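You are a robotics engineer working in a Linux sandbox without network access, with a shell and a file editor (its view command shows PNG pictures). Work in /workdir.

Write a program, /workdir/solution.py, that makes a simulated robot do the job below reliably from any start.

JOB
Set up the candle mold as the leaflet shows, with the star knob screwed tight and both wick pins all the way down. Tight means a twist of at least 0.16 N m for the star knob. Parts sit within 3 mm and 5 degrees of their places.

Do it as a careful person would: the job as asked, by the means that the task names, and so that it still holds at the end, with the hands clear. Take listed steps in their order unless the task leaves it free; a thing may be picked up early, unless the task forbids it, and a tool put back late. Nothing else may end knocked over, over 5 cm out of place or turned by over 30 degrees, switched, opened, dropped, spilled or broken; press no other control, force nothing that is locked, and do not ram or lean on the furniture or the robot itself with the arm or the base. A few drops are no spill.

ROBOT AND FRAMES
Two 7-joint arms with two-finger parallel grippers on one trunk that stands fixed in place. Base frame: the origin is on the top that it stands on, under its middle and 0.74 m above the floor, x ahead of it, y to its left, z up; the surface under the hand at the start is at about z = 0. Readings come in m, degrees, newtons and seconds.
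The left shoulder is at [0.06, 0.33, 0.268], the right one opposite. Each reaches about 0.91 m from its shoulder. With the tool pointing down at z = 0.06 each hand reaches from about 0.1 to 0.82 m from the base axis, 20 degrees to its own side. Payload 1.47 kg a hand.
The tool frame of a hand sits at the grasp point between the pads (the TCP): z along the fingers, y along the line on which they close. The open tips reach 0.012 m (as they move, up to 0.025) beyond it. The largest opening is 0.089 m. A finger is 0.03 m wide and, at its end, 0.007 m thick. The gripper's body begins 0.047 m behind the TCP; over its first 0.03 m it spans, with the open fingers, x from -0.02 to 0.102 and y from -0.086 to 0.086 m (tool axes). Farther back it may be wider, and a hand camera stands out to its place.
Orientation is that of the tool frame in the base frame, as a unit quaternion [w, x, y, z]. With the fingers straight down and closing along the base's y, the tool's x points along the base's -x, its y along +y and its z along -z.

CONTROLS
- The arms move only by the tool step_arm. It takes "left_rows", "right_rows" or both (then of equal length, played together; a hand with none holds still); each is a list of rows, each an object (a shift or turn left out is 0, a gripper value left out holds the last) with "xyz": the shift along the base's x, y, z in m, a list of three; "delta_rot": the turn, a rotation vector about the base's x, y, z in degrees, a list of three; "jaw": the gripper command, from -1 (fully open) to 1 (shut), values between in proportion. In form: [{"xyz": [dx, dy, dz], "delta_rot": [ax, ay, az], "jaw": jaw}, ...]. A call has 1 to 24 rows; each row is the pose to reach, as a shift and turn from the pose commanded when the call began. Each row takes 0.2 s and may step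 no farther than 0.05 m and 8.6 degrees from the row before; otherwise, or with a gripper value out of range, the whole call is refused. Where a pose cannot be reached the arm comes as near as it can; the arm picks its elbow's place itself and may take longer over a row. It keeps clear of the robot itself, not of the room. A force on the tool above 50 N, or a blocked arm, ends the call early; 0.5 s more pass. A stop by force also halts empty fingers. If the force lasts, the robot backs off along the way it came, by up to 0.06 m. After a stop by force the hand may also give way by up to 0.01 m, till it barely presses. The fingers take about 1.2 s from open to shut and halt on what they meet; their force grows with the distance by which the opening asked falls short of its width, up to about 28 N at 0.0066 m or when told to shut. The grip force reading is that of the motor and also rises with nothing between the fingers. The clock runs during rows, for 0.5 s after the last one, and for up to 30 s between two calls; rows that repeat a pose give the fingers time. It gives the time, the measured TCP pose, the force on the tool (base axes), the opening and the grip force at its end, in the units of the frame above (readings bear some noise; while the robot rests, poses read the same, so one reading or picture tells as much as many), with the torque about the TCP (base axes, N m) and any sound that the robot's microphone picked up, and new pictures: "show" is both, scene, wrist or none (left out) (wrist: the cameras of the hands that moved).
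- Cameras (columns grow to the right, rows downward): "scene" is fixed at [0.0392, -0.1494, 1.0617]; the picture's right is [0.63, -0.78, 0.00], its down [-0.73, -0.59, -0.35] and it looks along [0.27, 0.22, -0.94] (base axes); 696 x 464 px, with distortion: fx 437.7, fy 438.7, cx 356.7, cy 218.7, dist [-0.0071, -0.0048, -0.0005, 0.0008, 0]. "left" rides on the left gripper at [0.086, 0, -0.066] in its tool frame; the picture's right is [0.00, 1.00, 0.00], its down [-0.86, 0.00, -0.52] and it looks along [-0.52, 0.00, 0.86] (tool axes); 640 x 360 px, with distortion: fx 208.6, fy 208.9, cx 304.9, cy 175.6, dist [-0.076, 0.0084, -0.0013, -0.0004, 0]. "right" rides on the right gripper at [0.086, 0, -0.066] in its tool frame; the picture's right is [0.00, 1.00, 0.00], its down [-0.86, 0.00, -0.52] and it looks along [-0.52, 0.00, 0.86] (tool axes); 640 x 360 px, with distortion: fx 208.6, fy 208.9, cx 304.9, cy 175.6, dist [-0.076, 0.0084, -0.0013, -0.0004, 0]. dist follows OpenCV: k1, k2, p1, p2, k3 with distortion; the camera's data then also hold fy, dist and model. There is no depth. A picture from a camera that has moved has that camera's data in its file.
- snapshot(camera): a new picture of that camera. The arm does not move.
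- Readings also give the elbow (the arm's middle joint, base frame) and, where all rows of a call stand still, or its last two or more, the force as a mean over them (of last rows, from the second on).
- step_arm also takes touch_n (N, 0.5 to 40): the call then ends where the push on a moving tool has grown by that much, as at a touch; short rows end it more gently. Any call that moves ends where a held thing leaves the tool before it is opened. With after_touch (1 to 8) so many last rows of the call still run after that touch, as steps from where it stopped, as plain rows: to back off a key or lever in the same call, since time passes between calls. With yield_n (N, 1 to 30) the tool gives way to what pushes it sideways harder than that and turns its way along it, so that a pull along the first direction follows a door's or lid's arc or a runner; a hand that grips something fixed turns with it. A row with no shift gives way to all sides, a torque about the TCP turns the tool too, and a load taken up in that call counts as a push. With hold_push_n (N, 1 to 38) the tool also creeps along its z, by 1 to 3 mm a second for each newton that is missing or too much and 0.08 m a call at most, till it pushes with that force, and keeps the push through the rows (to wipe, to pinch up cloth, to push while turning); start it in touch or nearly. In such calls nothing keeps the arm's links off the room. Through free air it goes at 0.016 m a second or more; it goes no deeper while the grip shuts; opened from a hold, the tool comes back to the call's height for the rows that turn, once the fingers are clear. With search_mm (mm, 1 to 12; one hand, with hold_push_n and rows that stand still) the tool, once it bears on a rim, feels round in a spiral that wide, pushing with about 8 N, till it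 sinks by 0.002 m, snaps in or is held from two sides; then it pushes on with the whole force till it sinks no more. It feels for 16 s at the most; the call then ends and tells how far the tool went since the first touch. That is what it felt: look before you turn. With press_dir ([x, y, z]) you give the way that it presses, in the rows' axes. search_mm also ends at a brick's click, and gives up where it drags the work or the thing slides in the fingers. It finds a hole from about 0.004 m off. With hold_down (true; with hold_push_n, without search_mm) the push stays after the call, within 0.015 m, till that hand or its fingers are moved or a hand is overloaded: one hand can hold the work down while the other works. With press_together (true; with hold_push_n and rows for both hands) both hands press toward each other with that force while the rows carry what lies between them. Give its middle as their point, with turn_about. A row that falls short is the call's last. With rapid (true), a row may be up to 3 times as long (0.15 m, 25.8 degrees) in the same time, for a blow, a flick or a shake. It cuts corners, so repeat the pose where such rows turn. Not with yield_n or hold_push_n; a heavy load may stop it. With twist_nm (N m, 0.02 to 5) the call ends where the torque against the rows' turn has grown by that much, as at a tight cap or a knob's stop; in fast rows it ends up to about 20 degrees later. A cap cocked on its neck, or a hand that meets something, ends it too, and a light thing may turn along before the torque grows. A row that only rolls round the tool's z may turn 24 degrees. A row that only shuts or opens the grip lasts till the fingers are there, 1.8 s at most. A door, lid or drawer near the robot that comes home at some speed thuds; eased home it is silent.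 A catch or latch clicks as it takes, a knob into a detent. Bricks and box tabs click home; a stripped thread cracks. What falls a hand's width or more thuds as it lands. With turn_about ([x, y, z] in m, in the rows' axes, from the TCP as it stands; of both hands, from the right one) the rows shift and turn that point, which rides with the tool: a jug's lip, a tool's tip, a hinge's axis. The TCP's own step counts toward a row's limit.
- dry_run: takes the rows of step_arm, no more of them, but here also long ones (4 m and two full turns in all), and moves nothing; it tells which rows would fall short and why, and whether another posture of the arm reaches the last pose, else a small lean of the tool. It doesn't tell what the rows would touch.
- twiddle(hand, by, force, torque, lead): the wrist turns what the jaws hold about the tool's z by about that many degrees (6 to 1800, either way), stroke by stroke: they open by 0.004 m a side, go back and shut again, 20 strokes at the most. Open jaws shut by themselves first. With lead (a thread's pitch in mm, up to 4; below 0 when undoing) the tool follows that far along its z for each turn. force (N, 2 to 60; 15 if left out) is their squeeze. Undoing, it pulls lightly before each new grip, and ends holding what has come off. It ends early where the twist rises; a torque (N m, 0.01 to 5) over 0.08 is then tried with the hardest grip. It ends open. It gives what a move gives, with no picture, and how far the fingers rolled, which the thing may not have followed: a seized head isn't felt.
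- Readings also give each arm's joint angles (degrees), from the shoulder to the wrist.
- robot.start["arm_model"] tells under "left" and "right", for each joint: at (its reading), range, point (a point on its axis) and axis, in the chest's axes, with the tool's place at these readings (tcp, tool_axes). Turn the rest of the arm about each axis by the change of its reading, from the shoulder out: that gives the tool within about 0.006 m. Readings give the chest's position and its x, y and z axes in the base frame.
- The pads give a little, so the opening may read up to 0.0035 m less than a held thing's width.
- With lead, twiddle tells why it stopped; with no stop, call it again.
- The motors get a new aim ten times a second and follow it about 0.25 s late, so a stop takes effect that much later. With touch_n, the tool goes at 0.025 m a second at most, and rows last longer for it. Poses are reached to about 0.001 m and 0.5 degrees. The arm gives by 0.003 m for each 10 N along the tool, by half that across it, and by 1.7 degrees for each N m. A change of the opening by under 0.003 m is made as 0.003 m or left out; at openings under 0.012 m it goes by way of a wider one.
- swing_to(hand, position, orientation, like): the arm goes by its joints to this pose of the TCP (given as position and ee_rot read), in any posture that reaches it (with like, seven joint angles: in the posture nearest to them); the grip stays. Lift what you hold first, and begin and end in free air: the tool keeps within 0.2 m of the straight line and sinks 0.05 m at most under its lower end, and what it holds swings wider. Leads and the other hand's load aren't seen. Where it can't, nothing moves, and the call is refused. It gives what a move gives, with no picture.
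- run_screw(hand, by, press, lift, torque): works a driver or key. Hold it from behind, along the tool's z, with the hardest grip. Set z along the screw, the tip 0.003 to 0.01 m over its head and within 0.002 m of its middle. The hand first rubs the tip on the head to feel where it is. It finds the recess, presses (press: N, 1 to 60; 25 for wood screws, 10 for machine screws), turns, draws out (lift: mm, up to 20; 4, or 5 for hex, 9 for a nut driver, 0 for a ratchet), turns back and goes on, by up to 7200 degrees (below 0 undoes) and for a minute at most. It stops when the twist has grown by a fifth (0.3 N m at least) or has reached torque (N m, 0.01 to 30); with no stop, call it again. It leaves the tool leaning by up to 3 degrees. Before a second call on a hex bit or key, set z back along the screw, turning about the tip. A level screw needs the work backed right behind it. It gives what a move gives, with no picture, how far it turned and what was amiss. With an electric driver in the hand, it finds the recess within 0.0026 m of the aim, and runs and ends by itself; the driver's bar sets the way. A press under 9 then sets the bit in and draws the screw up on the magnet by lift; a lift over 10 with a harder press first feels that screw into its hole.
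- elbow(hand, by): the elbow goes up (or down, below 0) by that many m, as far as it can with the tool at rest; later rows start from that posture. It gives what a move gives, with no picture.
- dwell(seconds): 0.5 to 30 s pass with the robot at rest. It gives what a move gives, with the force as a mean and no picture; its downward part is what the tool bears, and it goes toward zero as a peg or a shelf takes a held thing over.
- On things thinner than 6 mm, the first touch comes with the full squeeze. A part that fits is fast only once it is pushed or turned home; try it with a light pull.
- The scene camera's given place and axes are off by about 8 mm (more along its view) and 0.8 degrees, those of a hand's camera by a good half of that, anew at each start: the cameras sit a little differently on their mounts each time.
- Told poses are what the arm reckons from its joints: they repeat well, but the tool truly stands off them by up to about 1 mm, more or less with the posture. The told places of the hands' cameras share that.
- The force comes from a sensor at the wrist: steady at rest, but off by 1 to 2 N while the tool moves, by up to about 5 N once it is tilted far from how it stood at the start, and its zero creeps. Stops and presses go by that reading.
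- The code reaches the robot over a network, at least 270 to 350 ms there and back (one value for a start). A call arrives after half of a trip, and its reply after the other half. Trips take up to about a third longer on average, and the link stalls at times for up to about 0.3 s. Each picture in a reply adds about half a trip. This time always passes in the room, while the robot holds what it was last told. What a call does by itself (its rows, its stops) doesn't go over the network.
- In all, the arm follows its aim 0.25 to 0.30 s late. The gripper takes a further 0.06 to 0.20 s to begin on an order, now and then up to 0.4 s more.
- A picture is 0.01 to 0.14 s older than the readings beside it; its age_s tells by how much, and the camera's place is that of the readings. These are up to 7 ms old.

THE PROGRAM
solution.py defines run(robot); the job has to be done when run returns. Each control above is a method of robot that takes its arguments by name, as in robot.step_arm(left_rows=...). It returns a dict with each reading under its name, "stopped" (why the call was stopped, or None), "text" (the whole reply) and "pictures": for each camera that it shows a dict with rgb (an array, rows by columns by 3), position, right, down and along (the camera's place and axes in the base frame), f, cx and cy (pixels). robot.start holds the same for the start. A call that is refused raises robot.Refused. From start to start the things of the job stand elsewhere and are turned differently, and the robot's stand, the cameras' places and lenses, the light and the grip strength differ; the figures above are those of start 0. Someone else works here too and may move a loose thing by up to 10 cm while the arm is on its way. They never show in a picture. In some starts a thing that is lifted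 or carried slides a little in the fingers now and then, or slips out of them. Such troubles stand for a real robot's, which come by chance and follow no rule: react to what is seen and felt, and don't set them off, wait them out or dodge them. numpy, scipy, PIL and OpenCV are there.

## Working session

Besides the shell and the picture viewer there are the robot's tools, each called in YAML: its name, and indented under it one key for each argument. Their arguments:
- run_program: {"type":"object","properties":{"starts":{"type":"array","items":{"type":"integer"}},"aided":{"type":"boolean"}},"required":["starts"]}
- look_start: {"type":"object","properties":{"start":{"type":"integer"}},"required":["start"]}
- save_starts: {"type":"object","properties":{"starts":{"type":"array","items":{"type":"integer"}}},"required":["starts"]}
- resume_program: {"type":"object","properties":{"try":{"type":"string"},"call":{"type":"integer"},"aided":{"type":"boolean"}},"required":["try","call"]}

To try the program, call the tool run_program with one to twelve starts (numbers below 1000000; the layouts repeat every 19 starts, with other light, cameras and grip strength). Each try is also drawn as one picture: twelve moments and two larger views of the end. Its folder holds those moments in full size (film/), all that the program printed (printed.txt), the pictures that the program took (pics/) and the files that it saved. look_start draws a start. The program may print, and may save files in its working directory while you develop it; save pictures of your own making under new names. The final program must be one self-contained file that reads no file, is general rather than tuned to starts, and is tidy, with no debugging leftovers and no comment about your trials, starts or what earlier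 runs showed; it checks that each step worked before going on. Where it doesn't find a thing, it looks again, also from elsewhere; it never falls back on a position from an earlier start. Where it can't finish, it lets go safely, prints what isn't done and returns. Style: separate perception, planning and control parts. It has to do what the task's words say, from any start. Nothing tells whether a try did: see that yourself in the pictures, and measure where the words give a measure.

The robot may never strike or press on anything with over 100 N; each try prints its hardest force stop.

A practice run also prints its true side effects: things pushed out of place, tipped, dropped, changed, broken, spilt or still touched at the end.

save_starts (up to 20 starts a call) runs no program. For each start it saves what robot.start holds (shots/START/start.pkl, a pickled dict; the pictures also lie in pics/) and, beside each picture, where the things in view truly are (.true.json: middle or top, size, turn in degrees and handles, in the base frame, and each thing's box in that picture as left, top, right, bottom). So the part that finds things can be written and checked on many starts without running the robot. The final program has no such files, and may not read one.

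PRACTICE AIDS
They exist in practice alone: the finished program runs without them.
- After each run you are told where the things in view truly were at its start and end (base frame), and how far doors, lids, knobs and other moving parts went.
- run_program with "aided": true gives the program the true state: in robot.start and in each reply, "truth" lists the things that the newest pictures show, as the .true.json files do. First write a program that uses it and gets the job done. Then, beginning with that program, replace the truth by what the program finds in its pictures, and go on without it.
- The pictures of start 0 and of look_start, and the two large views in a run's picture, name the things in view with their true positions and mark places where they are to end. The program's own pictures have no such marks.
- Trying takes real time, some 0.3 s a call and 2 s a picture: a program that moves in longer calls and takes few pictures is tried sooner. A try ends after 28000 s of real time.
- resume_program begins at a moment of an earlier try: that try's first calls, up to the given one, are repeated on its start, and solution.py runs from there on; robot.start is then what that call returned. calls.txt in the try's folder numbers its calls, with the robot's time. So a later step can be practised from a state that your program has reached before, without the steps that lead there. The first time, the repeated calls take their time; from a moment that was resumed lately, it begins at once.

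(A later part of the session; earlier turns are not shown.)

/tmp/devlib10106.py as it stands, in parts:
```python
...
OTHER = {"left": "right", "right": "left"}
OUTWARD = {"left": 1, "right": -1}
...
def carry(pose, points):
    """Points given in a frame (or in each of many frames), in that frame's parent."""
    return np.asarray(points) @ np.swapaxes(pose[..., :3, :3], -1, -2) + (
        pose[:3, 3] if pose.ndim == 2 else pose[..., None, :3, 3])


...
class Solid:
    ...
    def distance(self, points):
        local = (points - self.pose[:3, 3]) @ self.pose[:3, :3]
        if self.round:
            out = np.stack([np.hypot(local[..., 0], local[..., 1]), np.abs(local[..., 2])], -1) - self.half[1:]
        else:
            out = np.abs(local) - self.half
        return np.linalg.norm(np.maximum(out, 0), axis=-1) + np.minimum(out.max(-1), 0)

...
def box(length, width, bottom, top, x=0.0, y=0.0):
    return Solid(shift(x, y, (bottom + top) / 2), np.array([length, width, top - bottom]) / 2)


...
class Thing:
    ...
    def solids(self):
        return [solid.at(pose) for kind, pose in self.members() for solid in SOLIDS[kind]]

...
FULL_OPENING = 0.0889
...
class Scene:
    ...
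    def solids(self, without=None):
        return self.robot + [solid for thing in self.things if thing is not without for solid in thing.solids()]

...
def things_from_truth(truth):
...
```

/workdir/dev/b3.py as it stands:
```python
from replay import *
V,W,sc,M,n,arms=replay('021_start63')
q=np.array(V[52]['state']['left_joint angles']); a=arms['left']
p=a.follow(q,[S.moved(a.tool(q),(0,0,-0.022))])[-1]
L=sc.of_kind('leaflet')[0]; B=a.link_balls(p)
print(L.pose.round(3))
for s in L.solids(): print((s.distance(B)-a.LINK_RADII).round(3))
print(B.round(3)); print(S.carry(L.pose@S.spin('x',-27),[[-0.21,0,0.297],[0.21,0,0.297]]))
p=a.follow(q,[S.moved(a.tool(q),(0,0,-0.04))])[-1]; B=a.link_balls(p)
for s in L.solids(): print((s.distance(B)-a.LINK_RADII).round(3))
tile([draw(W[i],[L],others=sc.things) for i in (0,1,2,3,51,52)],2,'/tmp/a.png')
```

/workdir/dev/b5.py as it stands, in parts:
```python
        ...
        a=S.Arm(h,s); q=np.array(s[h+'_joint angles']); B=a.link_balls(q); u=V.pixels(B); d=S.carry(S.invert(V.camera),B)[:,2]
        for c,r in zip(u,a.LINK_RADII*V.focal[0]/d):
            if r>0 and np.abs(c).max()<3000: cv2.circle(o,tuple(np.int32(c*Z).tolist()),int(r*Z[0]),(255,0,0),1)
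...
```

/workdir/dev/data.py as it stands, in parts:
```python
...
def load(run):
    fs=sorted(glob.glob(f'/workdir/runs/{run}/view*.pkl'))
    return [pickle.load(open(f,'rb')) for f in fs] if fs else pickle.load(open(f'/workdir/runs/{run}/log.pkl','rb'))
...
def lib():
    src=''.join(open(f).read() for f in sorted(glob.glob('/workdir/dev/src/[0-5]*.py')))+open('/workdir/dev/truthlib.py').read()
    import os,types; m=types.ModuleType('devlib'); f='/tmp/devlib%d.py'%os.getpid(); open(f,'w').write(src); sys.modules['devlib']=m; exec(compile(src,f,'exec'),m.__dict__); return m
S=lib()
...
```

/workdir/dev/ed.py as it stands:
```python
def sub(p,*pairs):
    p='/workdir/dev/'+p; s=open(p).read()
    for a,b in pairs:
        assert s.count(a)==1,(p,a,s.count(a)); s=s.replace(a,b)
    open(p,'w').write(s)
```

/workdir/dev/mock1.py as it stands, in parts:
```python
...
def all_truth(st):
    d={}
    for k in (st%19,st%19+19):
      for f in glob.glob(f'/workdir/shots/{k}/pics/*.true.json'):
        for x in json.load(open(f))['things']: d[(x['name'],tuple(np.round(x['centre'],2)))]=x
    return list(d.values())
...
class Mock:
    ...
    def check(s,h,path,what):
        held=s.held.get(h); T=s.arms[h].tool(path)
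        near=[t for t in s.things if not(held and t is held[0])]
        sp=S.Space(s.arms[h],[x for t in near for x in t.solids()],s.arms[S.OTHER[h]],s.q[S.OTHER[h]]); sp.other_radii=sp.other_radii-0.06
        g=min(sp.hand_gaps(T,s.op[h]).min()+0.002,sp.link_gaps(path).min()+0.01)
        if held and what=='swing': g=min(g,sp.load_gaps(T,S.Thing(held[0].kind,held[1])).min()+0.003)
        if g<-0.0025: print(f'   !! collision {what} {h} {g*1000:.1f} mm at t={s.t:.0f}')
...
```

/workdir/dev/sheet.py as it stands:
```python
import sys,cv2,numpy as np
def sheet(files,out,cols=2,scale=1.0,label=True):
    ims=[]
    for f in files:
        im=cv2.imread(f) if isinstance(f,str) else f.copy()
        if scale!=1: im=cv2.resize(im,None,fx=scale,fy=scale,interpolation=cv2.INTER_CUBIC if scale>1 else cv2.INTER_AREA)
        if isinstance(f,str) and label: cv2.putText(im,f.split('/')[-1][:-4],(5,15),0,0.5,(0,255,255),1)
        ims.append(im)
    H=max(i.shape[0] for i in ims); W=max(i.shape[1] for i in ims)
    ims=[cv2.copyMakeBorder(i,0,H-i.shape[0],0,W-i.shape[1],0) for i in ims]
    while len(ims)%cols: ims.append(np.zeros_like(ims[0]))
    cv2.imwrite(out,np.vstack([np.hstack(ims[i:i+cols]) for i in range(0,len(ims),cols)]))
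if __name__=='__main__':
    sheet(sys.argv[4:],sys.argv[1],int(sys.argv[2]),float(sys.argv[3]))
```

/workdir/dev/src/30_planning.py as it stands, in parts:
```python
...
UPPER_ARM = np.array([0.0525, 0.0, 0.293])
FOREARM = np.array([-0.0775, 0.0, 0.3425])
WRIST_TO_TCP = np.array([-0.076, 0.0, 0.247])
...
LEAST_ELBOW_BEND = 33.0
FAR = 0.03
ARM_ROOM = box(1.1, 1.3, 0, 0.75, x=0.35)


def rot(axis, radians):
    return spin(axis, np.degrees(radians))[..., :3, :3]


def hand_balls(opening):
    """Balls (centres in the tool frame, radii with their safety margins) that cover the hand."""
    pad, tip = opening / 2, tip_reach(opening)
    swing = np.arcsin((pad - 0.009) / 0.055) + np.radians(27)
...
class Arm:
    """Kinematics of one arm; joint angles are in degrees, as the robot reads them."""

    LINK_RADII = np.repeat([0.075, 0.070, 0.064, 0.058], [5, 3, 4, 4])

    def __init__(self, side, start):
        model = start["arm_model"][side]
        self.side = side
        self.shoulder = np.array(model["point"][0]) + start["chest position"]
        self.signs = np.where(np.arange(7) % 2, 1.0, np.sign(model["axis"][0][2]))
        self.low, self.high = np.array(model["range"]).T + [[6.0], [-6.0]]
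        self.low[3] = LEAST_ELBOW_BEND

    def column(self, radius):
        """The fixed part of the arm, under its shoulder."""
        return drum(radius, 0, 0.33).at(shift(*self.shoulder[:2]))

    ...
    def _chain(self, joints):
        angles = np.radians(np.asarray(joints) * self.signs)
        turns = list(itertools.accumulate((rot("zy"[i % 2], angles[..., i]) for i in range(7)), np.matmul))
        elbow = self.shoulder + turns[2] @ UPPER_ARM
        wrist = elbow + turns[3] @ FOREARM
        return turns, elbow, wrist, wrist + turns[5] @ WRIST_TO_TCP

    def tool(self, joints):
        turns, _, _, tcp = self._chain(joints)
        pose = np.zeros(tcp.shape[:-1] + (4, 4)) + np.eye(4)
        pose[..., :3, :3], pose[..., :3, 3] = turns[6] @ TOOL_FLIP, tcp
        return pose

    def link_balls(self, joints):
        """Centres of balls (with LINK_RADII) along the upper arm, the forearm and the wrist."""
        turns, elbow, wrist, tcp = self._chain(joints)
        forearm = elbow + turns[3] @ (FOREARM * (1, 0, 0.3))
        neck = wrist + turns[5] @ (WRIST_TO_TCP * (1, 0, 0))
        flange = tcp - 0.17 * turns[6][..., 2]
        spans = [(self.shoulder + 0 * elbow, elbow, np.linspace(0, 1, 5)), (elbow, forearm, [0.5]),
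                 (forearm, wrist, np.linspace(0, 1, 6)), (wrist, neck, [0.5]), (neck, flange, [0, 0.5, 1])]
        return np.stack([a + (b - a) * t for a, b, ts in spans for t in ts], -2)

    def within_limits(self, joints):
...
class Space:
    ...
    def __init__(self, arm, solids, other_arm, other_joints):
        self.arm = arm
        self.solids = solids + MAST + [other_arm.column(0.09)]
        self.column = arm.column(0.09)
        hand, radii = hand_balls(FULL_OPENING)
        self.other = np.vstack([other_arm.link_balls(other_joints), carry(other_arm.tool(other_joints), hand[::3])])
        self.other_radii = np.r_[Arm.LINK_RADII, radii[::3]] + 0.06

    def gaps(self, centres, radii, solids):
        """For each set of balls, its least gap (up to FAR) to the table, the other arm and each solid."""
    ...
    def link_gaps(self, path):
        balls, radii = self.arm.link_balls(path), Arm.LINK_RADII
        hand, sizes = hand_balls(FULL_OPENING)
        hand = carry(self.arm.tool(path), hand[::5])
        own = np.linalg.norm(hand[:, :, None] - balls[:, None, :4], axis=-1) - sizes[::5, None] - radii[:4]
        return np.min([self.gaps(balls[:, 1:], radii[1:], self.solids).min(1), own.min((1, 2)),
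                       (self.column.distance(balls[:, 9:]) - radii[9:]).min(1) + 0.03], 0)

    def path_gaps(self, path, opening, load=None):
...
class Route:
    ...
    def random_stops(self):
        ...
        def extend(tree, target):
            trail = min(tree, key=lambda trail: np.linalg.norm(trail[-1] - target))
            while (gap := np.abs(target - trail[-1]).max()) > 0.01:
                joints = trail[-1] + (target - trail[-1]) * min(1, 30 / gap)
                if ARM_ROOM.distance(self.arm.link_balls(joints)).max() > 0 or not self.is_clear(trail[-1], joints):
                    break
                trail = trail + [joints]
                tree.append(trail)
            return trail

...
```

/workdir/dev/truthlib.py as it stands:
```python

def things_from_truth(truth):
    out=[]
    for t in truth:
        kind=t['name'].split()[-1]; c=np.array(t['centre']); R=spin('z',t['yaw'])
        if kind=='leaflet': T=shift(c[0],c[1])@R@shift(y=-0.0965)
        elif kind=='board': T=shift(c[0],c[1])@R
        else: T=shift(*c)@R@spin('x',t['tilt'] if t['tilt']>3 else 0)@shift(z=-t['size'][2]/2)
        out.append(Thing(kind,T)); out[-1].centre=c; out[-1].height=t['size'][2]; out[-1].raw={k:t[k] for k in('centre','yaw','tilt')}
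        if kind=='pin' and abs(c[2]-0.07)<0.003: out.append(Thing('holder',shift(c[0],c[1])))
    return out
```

View /tmp/a.png

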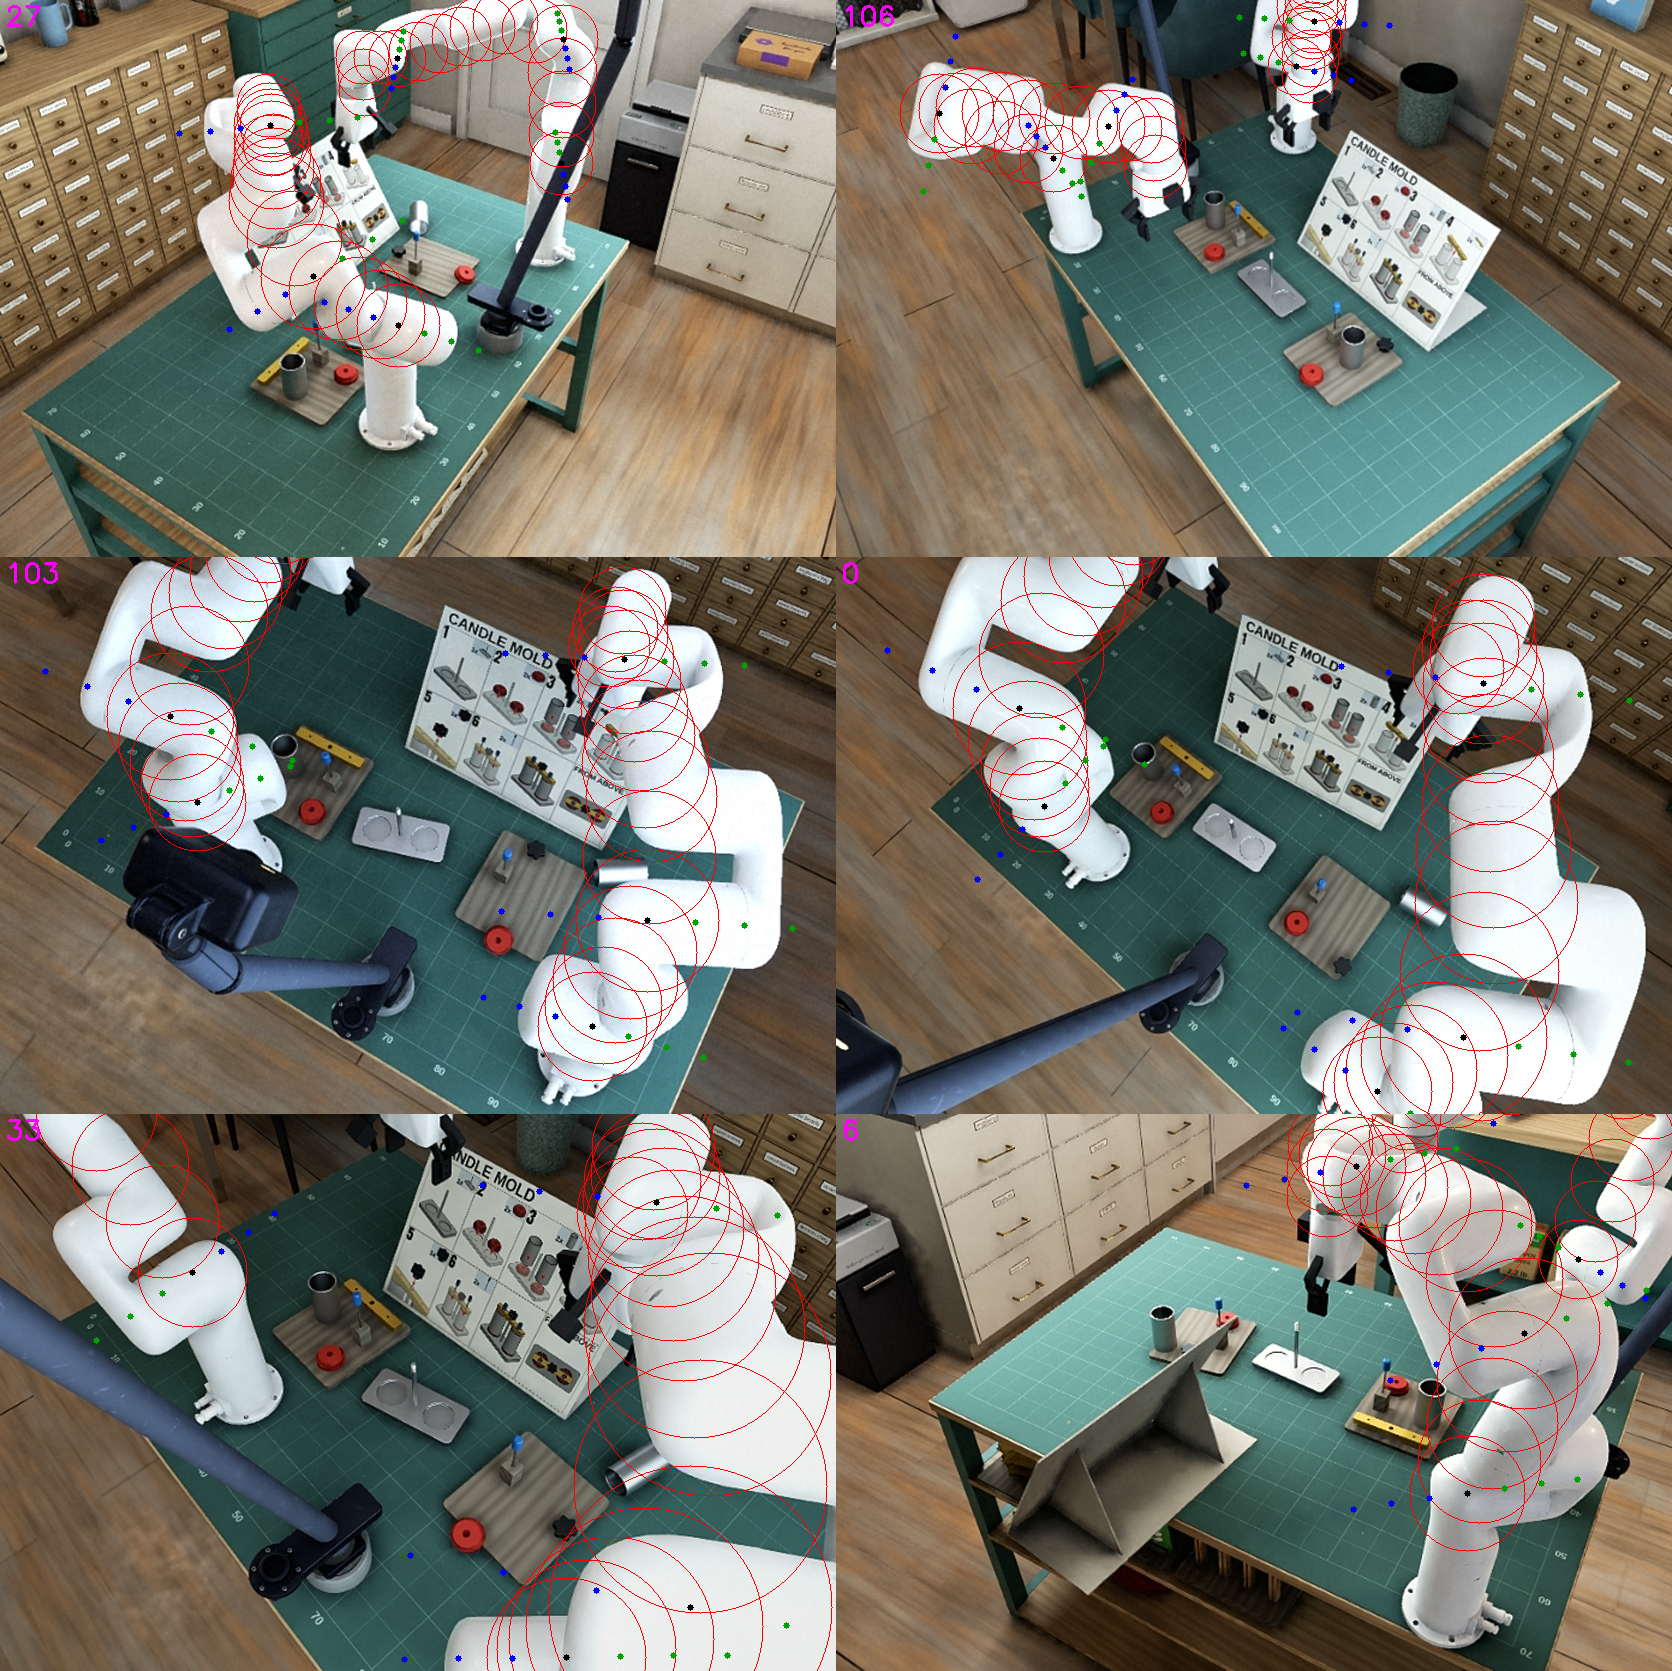

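```bash
cd /workdir/dev; export OMP_NUM_THREADS=1; grep -n "LINK_RADII\|link_balls" src/*.py *.py | grep -v "^b[345]" | cut -c1-160; python3 - <<'E'
from ed import sub
sub('src/30_planning.py',
('''ARM_ROOM = box(1.1, 1.3, 0, 0.75, x=0.35)
''','''ARM_ROOM = box(1.1, 1.3, 0, 0.75, x=0.35)

# Rows of balls that cover the right arm, with the bridges beside its joints; the left arm is its mirror image.
# Each is (the joint that carries it, its ends as seen from the shoulder, elbow or wrist, how many balls, radius).
LINKS = [(1, (0, 0.08, 0), (0, 0.08, 0.13), 3, 0.06), (2, UPPER_ARM / 4, UPPER_ARM, 4, 0.075),
         (3, (0, -0.085, 0), (-0.0775, -0.085, 0.1), 3, 0.062), (3, (-0.039, 0, 0.051), (-0.0775, 0, 0.103), 2, 0.07),
         (4, (0, 0, -0.192), (0, 0, 0), 5, 0.064), (4, (0, -0.078, -0.065), (0, -0.078, 0), 3, 0.053),
         (5, (-0.038, 0, 0), (-0.076, 0, 0), 2, 0.058), (5, (-0.076, 0, 0.038), (-0.076, 0, 0.077), 2, 0.058)]
LINK_JOINTS, LINK_RADII = (np.repeat([link[i] for link in LINKS], [link[3] for link in LINKS]) for i in (0, 4))
'''),
('''    LINK_RADII = np.repeat([0.075, 0.070, 0.064, 0.058], [5, 3, 4, 4])

''',''),
('''        self.low[3] = LEAST_ELBOW_BEND
''','''        self.low[3] = LEAST_ELBOW_BEND
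        self.links = [(joint, np.linspace(first, last, count) * (1, -OUTWARD[side], 1))
                      for joint, first, last, count, _ in LINKS]
'''),
('''        turns, elbow, wrist, tcp = self._chain(joints)
        forearm = elbow + turns[3] @ (FOREARM * (1, 0, 0.3))
        neck = wrist + turns[5] @ (WRIST_TO_TCP * (1, 0, 0))
        flange = tcp - 0.17 * turns[6][..., 2]
        spans = [(self.shoulder + 0 * elbow, elbow, np.linspace(0, 1, 5)), (elbow, forearm, [0.5]),
                 (forearm, wrist, np.linspace(0, 1, 6)), (wrist, neck, [0.5]), (neck, flange, [0, 0.5, 1])]
        return np.stack([a + (b - a) * t for a, b, ts in spans for t in ts], -2)
''','''        turns, elbow, wrist, _ = self._chain(joints)
        origins = [self.shoulder] * 3 + [elbow, wrist, wrist]
        return np.concatenate([origins[joint][..., None, :] + centres @ np.swapaxes(turns[joint], -1, -2)
                               for joint, centres in self.links], -2)
'''),
('np.r_[Arm.LINK_RADII, radii[::3]]','np.r_[LINK_RADII, radii[::3]]'),
('''        balls, radii = self.arm.link_balls(path), Arm.LINK_RADII
        hand, sizes = hand_balls(FULL_OPENING)
        hand = carry(self.arm.tool(path), hand[::5])
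        own = np.linalg.norm(hand[:, :, None] - balls[:, None, :4], axis=-1) - sizes[::5, None] - radii[:4]
        return np.min([self.gaps(balls[:, 1:], radii[1:], self.solids).min(1), own.min((1, 2)),
                       (self.column.distance(balls[:, 9:]) - radii[9:]).min(1) + 0.03], 0)
''','''        balls, upper, lower = self.arm.link_balls(path), LINK_JOINTS < 3, LINK_JOINTS > 3
        hand, sizes = hand_balls(FULL_OPENING)
        hand = carry(self.arm.tool(path), hand[::5])
        own = np.linalg.norm(hand[:, :, None] - balls[:, None, upper], axis=-1) - sizes[::5, None] - LINK_RADII[upper]
        return np.min([self.gaps(balls, LINK_RADII, self.solids).min(1), own.min((1, 2)),
                       (self.column.distance(balls[:, lower]) - LINK_RADII[lower]).min(1) + 0.03], 0)
'''),
('''if ARM_ROOM.distance(self.arm.link_balls(joints)).max() > 0 or''','''if ARM_ROOM.distance(self.arm.link_balls(joints)).max() > 0 or'''))
E
sed -i 's/a.LINK_RADII/S.LINK_RADII/g' b3.py b5.py; python3 b5.py 27 106 103 0 33 6; python3 b3.py | sed -n 5,6p
```

```text
src/30_planning.py:46:    LINK_RADII = np.repeat([0.075, 0.070, 0.064, 0.058], [5, 3, 4, 4])
src/30_planning.py:78:    def link_balls(self, joints):
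src/30_planning.py:79:        """Centres of balls (with LINK_RADII) along the upper arm, the forearm and the wrist."""
src/30_planning.py:155:        self.other = np.vstack([other_arm.link_balls(other_joints), carry(other_arm.tool(other_joints), hand[::3])])
src/30_planning.py:156:        self.other_radii = np.r_[Arm.LINK_RADII, radii[::3]] + 0.06
src/30_planning.py:184:        balls, radii = self.arm.link_balls(path), Arm.LINK_RADII
src/30_planning.py:250:                if ARM_ROOM.distance(self.arm.link_balls(joints)).max() > 0 or not self.is_clear(trail[-1], joints):
q6.py:25:            lg=sp.link_gaps(q); b=q[lg.argmax()]; G=sp.gaps(sp.arm.link_balls(b[None])[:,1:],S.Arm.LINK_RADII[1:],sp.solids)[0]
[ 0.45   0.422  0.402  0.365  0.332  0.31   0.301  0.29   0.242  0.198  0.255  0.206  0.167  0.122  0.079  0.041  0.014  0.04   0.01  -0.02   0.025  0.043  0.036  0.033]
[0.476 0.479 0.49  0.43  0.434 0.448 0.471 0.471 0.44  0.415 0.443 0.413 0.378 0.338 0.301 0.266 0.234 0.285 0.261 0.238 0.243 0.247 0.211 0.175]
```

View /tmp/a.png

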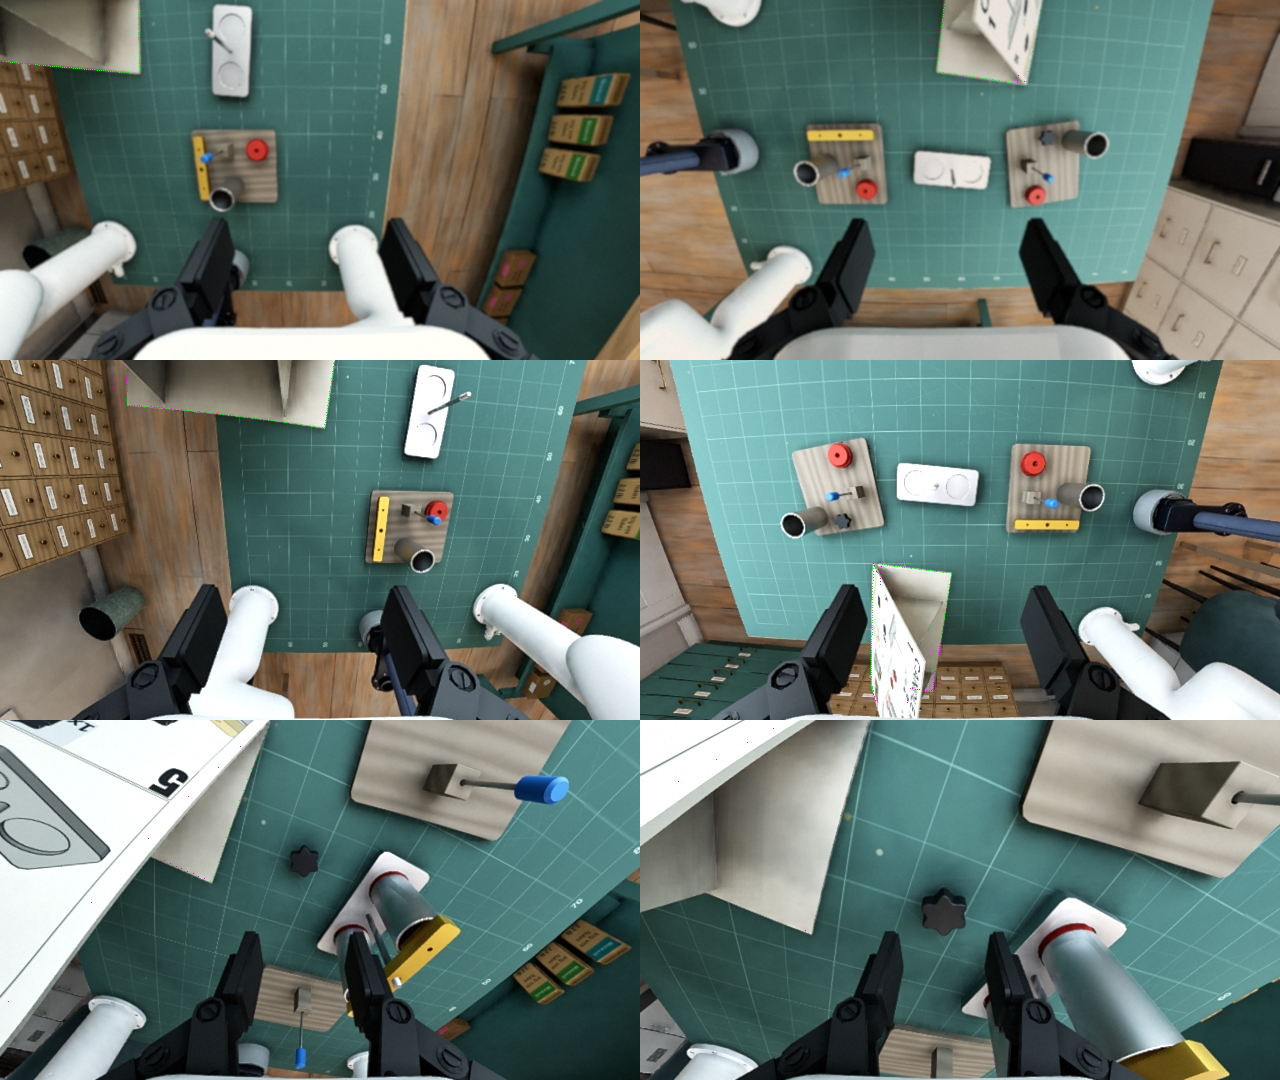

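```bash
cd /workdir/dev; export OMP_NUM_THREADS=1; python3 b5.py 27 106 103 0 33 6
```

```text
(no output)
```

View /tmp/a.png

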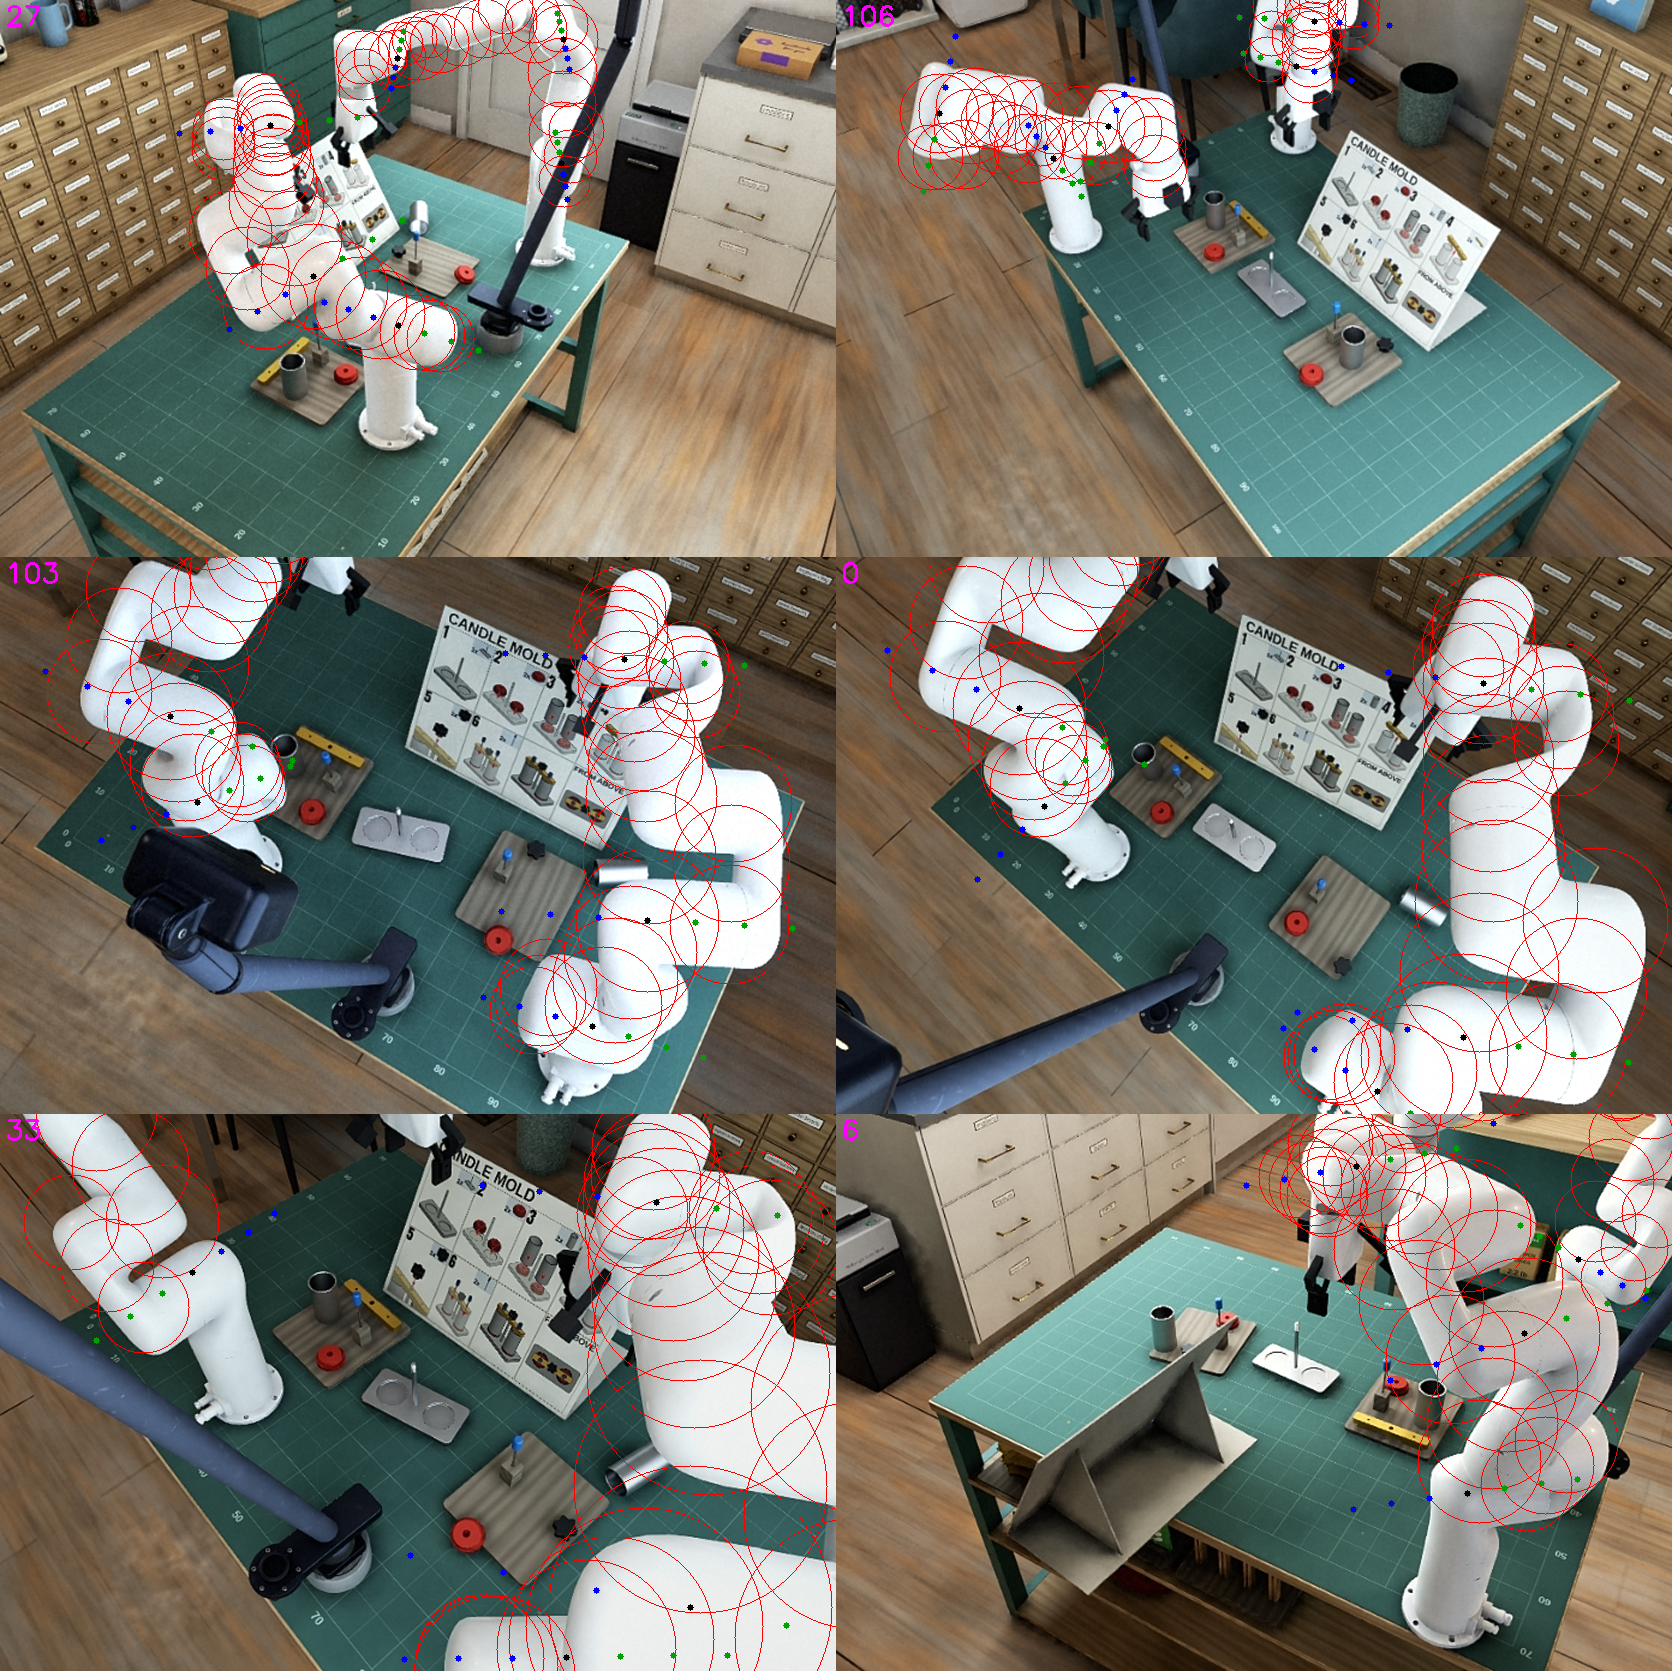

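```bash
cd /workdir/dev; export OMP_NUM_THREADS=1; (timeout 570 python3 plan1.py 0 1 2 3 4 5 6 7 8 > /tmp/p1.txt 2>&1 &) ; timeout 570 python3 plan1.py 9 10 11 13 14 15 16 17 18 > /tmp/p2.txt 2>&1; sleep 20; cat /tmp/p1.txt /tmp/p2.txt | sed 's/<[^>]*>//g'
```

```text
0 se:l0(4)[15s] se:l-30(7)[8s] tu:l-10(2) tu:r-40(6)[32s] yo:l0(3) kn:r0(6) pi:l0(2) pi:l0(2) cpu 67
1 se:l10(3) se:r0(2) tu:l0(1) tu:l20(2) yo:r10(4) kn:l0(1) pi:l0(1) pi:l0(1) cpu 10
2 se:l0(2) se:l10(3) tu:l0(1) tu:r10(1) yo:r0(2) kn:l20(5)* kn:l0(1) pi:l0(1) pi:r0(1) cpu 9
3 se:l0(2) se:r0(2) tu:l0(1) tu:r-45(6) yo:r0(3) kn:l0(1) pi:l0(1) pi:l0(1) cpu 12
4 se:l0(2) se:r0(2) tu:l0(1) tu:r-45(7) yo:r0(2) kn:l0(1) pi:l0(1) pi:r0(1) cpu 8
5 se:l0(3) se:l10(3) tu:l0(1) tu:l20(1) yo:r10(4) kn:l0(1) pi:l0(1) pi:l0(1) cpu 8
6 se:l0(2) se:r10(2) tu:l0(1) tu:l20(2) yo:l0(2) kn:l10(4)* kn:r0(1) pi:l0(1) pi:r0(1) cpu 9
7 se:r10(10)*[294s] se:l0(3)[7s] se:l30(8)[7s] tu:l-10(2) tu:l-10(2) yo:r0(3) kn:l0(1) pi:l0(2) pi:l0(2) cpu 315
9 se:l0(2) se:r10(2) tu:l0(1) tu:l30(3) yo:l0(2) kn:l10(4)* kn:r0(1) pi:l0(1) pi:r0(1) cpu 9
10 se:r10(3)[6s] se:l-30(7)[9s] tu:l-10(2) tu:r-60(7)[83s] yo:r0(3) kn:r0(6) pi:r0(1) pi:l0(2) cpu 111
11 se:l0(2) se:r10(3) tu:l0(1) tu:r10(1) yo:r0(2) kn:l10(4)* kn:r0(1) pi:l0(1) pi:r0(1) cpu 9
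13 se:l0(2) se:r0(2) tu:l0(1) tu:l10(1) yo:l0(2) kn:r105(9)*54g0.0 kn:r0(6) pi:l0(1) pi:r0(1) cpu 13
14 se:l20(5)[37s] se:l30(8)[8s] tu:l-10(2) tu:r60(6)[30s] yo:r0(3) kn:r0(2) pi:l0(2) pi:l0(2) cpu 84
15 se:l30(5)[49s] se:l-30(8)[8s] tu:l-10(2) tu:l-60(6)[35s] yo:l0(3) kn:r0(2) pi:l0(2) pi:l0(2) cpu 101
16 se:l10(3) se:r10(3) tu:l0(1) tu:l20(2) yo:r10(4) kn:l0(1) pi:l0(1) pi:l0(1) cpu 13
17 se:r0(2) se:l0(3) tu:l0(1) tu:r-50(6) yo:r0(2) kn:r10(5)* kn:r0(1) pi:l0(1) pi:r0(1) cpu 12
18 se:r-15(7)[44s] se:l-30(7)[7s] tu:l0(1) tu:l-10(2) yo:l0(3) kn:l-75(5)*[11s]90g0.0 kn:r75(4)*[10s]90g0.0 kn:r60(9)*[52s] kn:l0(1) pi:l0(1) pi:l0(2) cpu 134
loaded 79 mean rise/len [0.02 0.24] high 1
```

```bash
cd /workdir/dev; export OMP_NUM_THREADS=1; sed -i "s#glob.glob('/workdir/dev/src/\[0-5\]\*.py')#glob.glob('/workdir/dev/'+__import__('os').environ.get('SRC','src')+'/[0-5]*.py')#" data.py; grep -n SRC data.py | cut -c1-80; (timeout 570 python3 plan1.py 8 > /tmp/p1.txt 2>&1 &) ; SRC=src_bak_021 timeout 570 python3 plan1.py 7 8 0 10 14 15 18 > /tmp/p2.txt 2>&1; cat /tmp/p1.txt /tmp/p2.txt | sed 's/<[^>]*>//g'; for r in ../runs/021*; do echo $r $(tail -1 $r/printed.txt); done
```

```text
15:    src=''.join(open(f).read() for f in sorted(glob.glob('/workdir/dev/'+__im
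8 se:l20(6)[40s] se:l30(8) tu:l-10(2) tu:l-60(6)[22s] yo:r0(3) kn:l0(1) pi:l0(1) pi:l0(2) cpu 72
loaded 8 mean rise/len [0.036 0.268] high 0
7 se:l0(3)[6s] se:r-30(7)[8s] tu:l0(1) tu:r10(1) yo:r0(3) kn:l0(1) pi:r0(1) pi:l0(1) cpu 22
8 se:l10(4)[46s] se:r-30(7)[9s] tu:r10(1) tu:r-40(6)[26s] yo:r0(3) kn:l0(1) pi:r0(1) pi:l0(1) cpu 89
0 se:r10(3)[6s] se:r-30(6)[7s] tu:r10(1) tu:r60(6)[20s] yo:r0(3) kn:r0(6) pi:r0(1) pi:l0(1) cpu 41
10 se:r10(3) se:l-30(7)[9s] tu:r10(1) tu:l-60(6)[28s] yo:r0(3) kn:r0(6) pi:r0(1) pi:l0(1) cpu 48
14 se:l0(4)[17s] se:r-30(7)[9s] tu:r10(1) tu:r60(6)[21s] yo:r0(3) kn:l0(1) pi:r0(1) pi:l0(1) cpu 54
15 se:l10(4)[9s] se:r-30(7)[9s] tu:r10(1) tu:r60(6)[26s] yo:r0(3) kn:l0(1) pi:r0(1) pi:l0(1) cpu 53
18 se:l-10(4)[15s] se:r-30(7) tu:l0(1) tu:r10(1) yo:r0(3) kn:l-90(5)*[6s]90g0.0 kn:r75(5)*[6s]90g0.0 kn:r60(9)*[30s] kn:l0(1) pi:r0(1) pi:l0(1) cpu 70
loaded 59 mean rise/len [0.024 0.233] high 2
../runs/021_start52 se:l10 se:r-30 tu:l-10 tu:l-20 tu:r-30 yo:r0 kn:l0 pi:l0 pi:r0 cpu 174
../runs/021_start53 se:l-20 se:r0 se:r-30 tu:l-10 tu:r-30 yo:r0 kn:l0 pi:r0 pi:r0 cpu 148
../runs/021_start54 se:r10 se:r0 se:r0 se:l0 tu:l0 tu:l20 yo:r10 kn:l0 pi:l0 pi:l0 cpu 53
../runs/021_start55 se:r0 se:l0 tu:l0 tu:r-50 yo:r0 kn:r-10* kn:r0 pi:l0 pi:r0 cpu 51
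../runs/021_start56 se:l-10 se:r-30 tu:l0 tu:l-10 yo:r0 yo:l-30* yo:r-30* yo:r-135* yo:r0 yo:r0 kn:l-75* kn:r60* kn:l0 pi:r0 pi:r0 cpu 227
../runs/021_start57 se:l0 se:r-30 tu:r-10 tu:r-30 yo:r0 kn:r0 kn:l10* kn:l0 pi:r0 pi:l0 cpu 82
../runs/021_start58 se:r0 se:l0 tu:l0 tu:l20 yo:r10 kn:l0 pi:l0 pi:l0 cpu 43
../runs/021_start59 se:l0 se:l10 se:r0 tu:l0 tu:r10 yo:r0 kn:l20* kn:l0 pi:l0 pi:r0 cpu 54
../runs/021_start60 se:r0 se:l0 se:l0 tu:l0 tu:r-45 yo:r0 kn:l0 pi:l0 pi:l0 cpu 80
../runs/021_start61 se:l0 se:r0 se:r0 tu:l0 tu:r-45 yo:r0 kn:l0 pi:l0 pi:r0 cpu 52
../runs/021_start62 se:l0 se:l10 tu:l0 tu:l20 yo:r10 kn:l0 pi:l0 pi:l0 cpu 45
../runs/021_start63 se:l0 se:l0 se:r10 tu:l0 tu:l0 tu:l20 yo:l0 kn:l10* kn:l0 kn:r0 pi:l0 pi:r0 cpu 54
```

```bash
cd /workdir/dev; export OMP_NUM_THREADS=1; cat > b6.py <<'E'
from data import *
from mock1 import all_truth
import re
names=['shB']*3+['up']*4+['elB']*3+['el']*2+['fore']*5+['wrB']*3+['neck']*4
for run in sys.argv[1:]:
    st=int(run.split('start')[1]); s=pickle.load(open(f'/workdir/shots/{st%19}/start.pkl','rb')); arms={h:S.Arm(h,s) for h in S.SIDES}; V=load(run)
    L=[t for t in S.things_from_truth(all_truth(st%19)) if t.kind=='leaflet'][0]; worst={}
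    for i,v in enumerate(V):
        h=v['side']; a=arms[h]; q=np.array(v['state'][h+'_joint angles']); B=a.link_balls(q); H,r=S.hand_balls(0.0889); H=S.carry(a.tool(q),H)
        G={'mast':np.min([m.distance(B) for m in S.MAST],0)-S.LINK_RADII,'leaf':np.min([m.distance(B) for m in L.solids()],0)-S.LINK_RADII,'ocol':arms[S.OTHER[h]].column(0.09).distance(B)-S.LINK_RADII,
           'own':np.where(S.LINK_JOINTS<3,(S.cdist(B,H)-r).min(1)-S.LINK_RADII,1),'col':np.where(S.LINK_JOINTS>3,a.column(0.09).distance(B)-S.LINK_RADII+0.03,1)}
        for k,g in G.items():
            key=(h[0],k,names[g.argmin()])
            if g.min()<0.01 and g.min()<worst.get(key,(1,))[0]: worst[key]=(round(g.min(),3),i+1,q.round().astype(int).tolist())
    print(run)
    for k,v in worst.items(): print('   ',k,float(v[0]),*v[1:])
E
python3 b6.py 021_start52 021_start53 021_start56 021_start57 021_start63 021_start54 017_start45 017_start46 012_start26 012_start27 012_start29 012_start37
```

```text
021_start52
021_start53
021_start56
    ('r', 'leaf', 'neck') 0.007 49 [164, -84, -97, 58, -74, 132, -169]
021_start57
021_start63
    ('l', 'leaf', 'wrB') 0.001 53 [28, 29, 0, 104, 0, 47, 49]
021_start54
017_start45
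    ('l', 'col', 'wrB') 0.01 21 [25, -18, -3, 170, 45, 43, -138]
017_start46
012_start26
012_start27
012_start29
012_start37
```

```bash
cd /workdir/dev; export OMP_NUM_THREADS=1; sed -i 's/self.other_radii = np.r_\[LINK_RADII, radii\[::3\]\] + 0.06/self.other_radii = np.r_[LINK_RADII + 0.015, radii[::3] + 0.06]/' src/30_planning.py; sed -i 's/sp.other_radii=sp.other_radii-0.06/sp.other_radii=sp.other_radii-0.015/' mock1.py; (timeout 570 python3 plan1.py 8 14 15 18 > /tmp/p1.txt 2>&1 &) ; timeout 570 python3 plan1.py 7 0 10 1 3 > /tmp/p2.txt 2>&1; sleep 60; cat /tmp/p1.txt /tmp/p2.txt | sed 's/<[^>]*>//g'
```

```text
8 se:l0(5)[53s] se:l30(8)[10s] tu:r10(1) tu:r-40(6)[28s] yo:r0(3) kn:l0(1) pi:r0(1) pi:l0(1) cpu 97
14 se:l0(4)[20s] se:l30(8)[9s] tu:r10(1) tu:r60(6)[20s] yo:r0(3) kn:l0(1) pi:r0(1) pi:l0(1) cpu 59
15 se:l10(4)[37s] se:r-30(7)[8s] tu:r10(1) tu:r60(6)[27s] yo:r0(3) kn:l0(1) pi:r0(1) pi:l0(1) cpu 79
7 se:l10(5)[44s] se:l30(8)[9s] tu:r0(1) tu:r10(1) yo:r0(3) kn:l0(1) pi:r0(1) pi:l0(1) cpu 60
0 se:r0(3) se:r-30(6)[10s] tu:r10(1) tu:r60(6)[23s] yo:r0(3) kn:r0(6) pi:r0(1) pi:l0(1) cpu 47
10 se:r10(3) se:l-30(7)[9s] tu:r10(1) tu:l-60(6)[38s] yo:r0(3) kn:r0(6) pi:r0(1) pi:l0(1) cpu 62
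1 se:l10(3) se:r0(2) tu:l0(1) tu:l20(2) yo:r10(4) kn:l0(1) pi:l0(1) pi:l0(1) cpu 9
3 se:l0(2) se:r0(2) tu:l0(1) tu:r-45(6) yo:r0(3) kn:l0(1) pi:l0(1) pi:l0(1) cpu 10
loaded 40 mean rise/len [0.02  0.242] high 1
```

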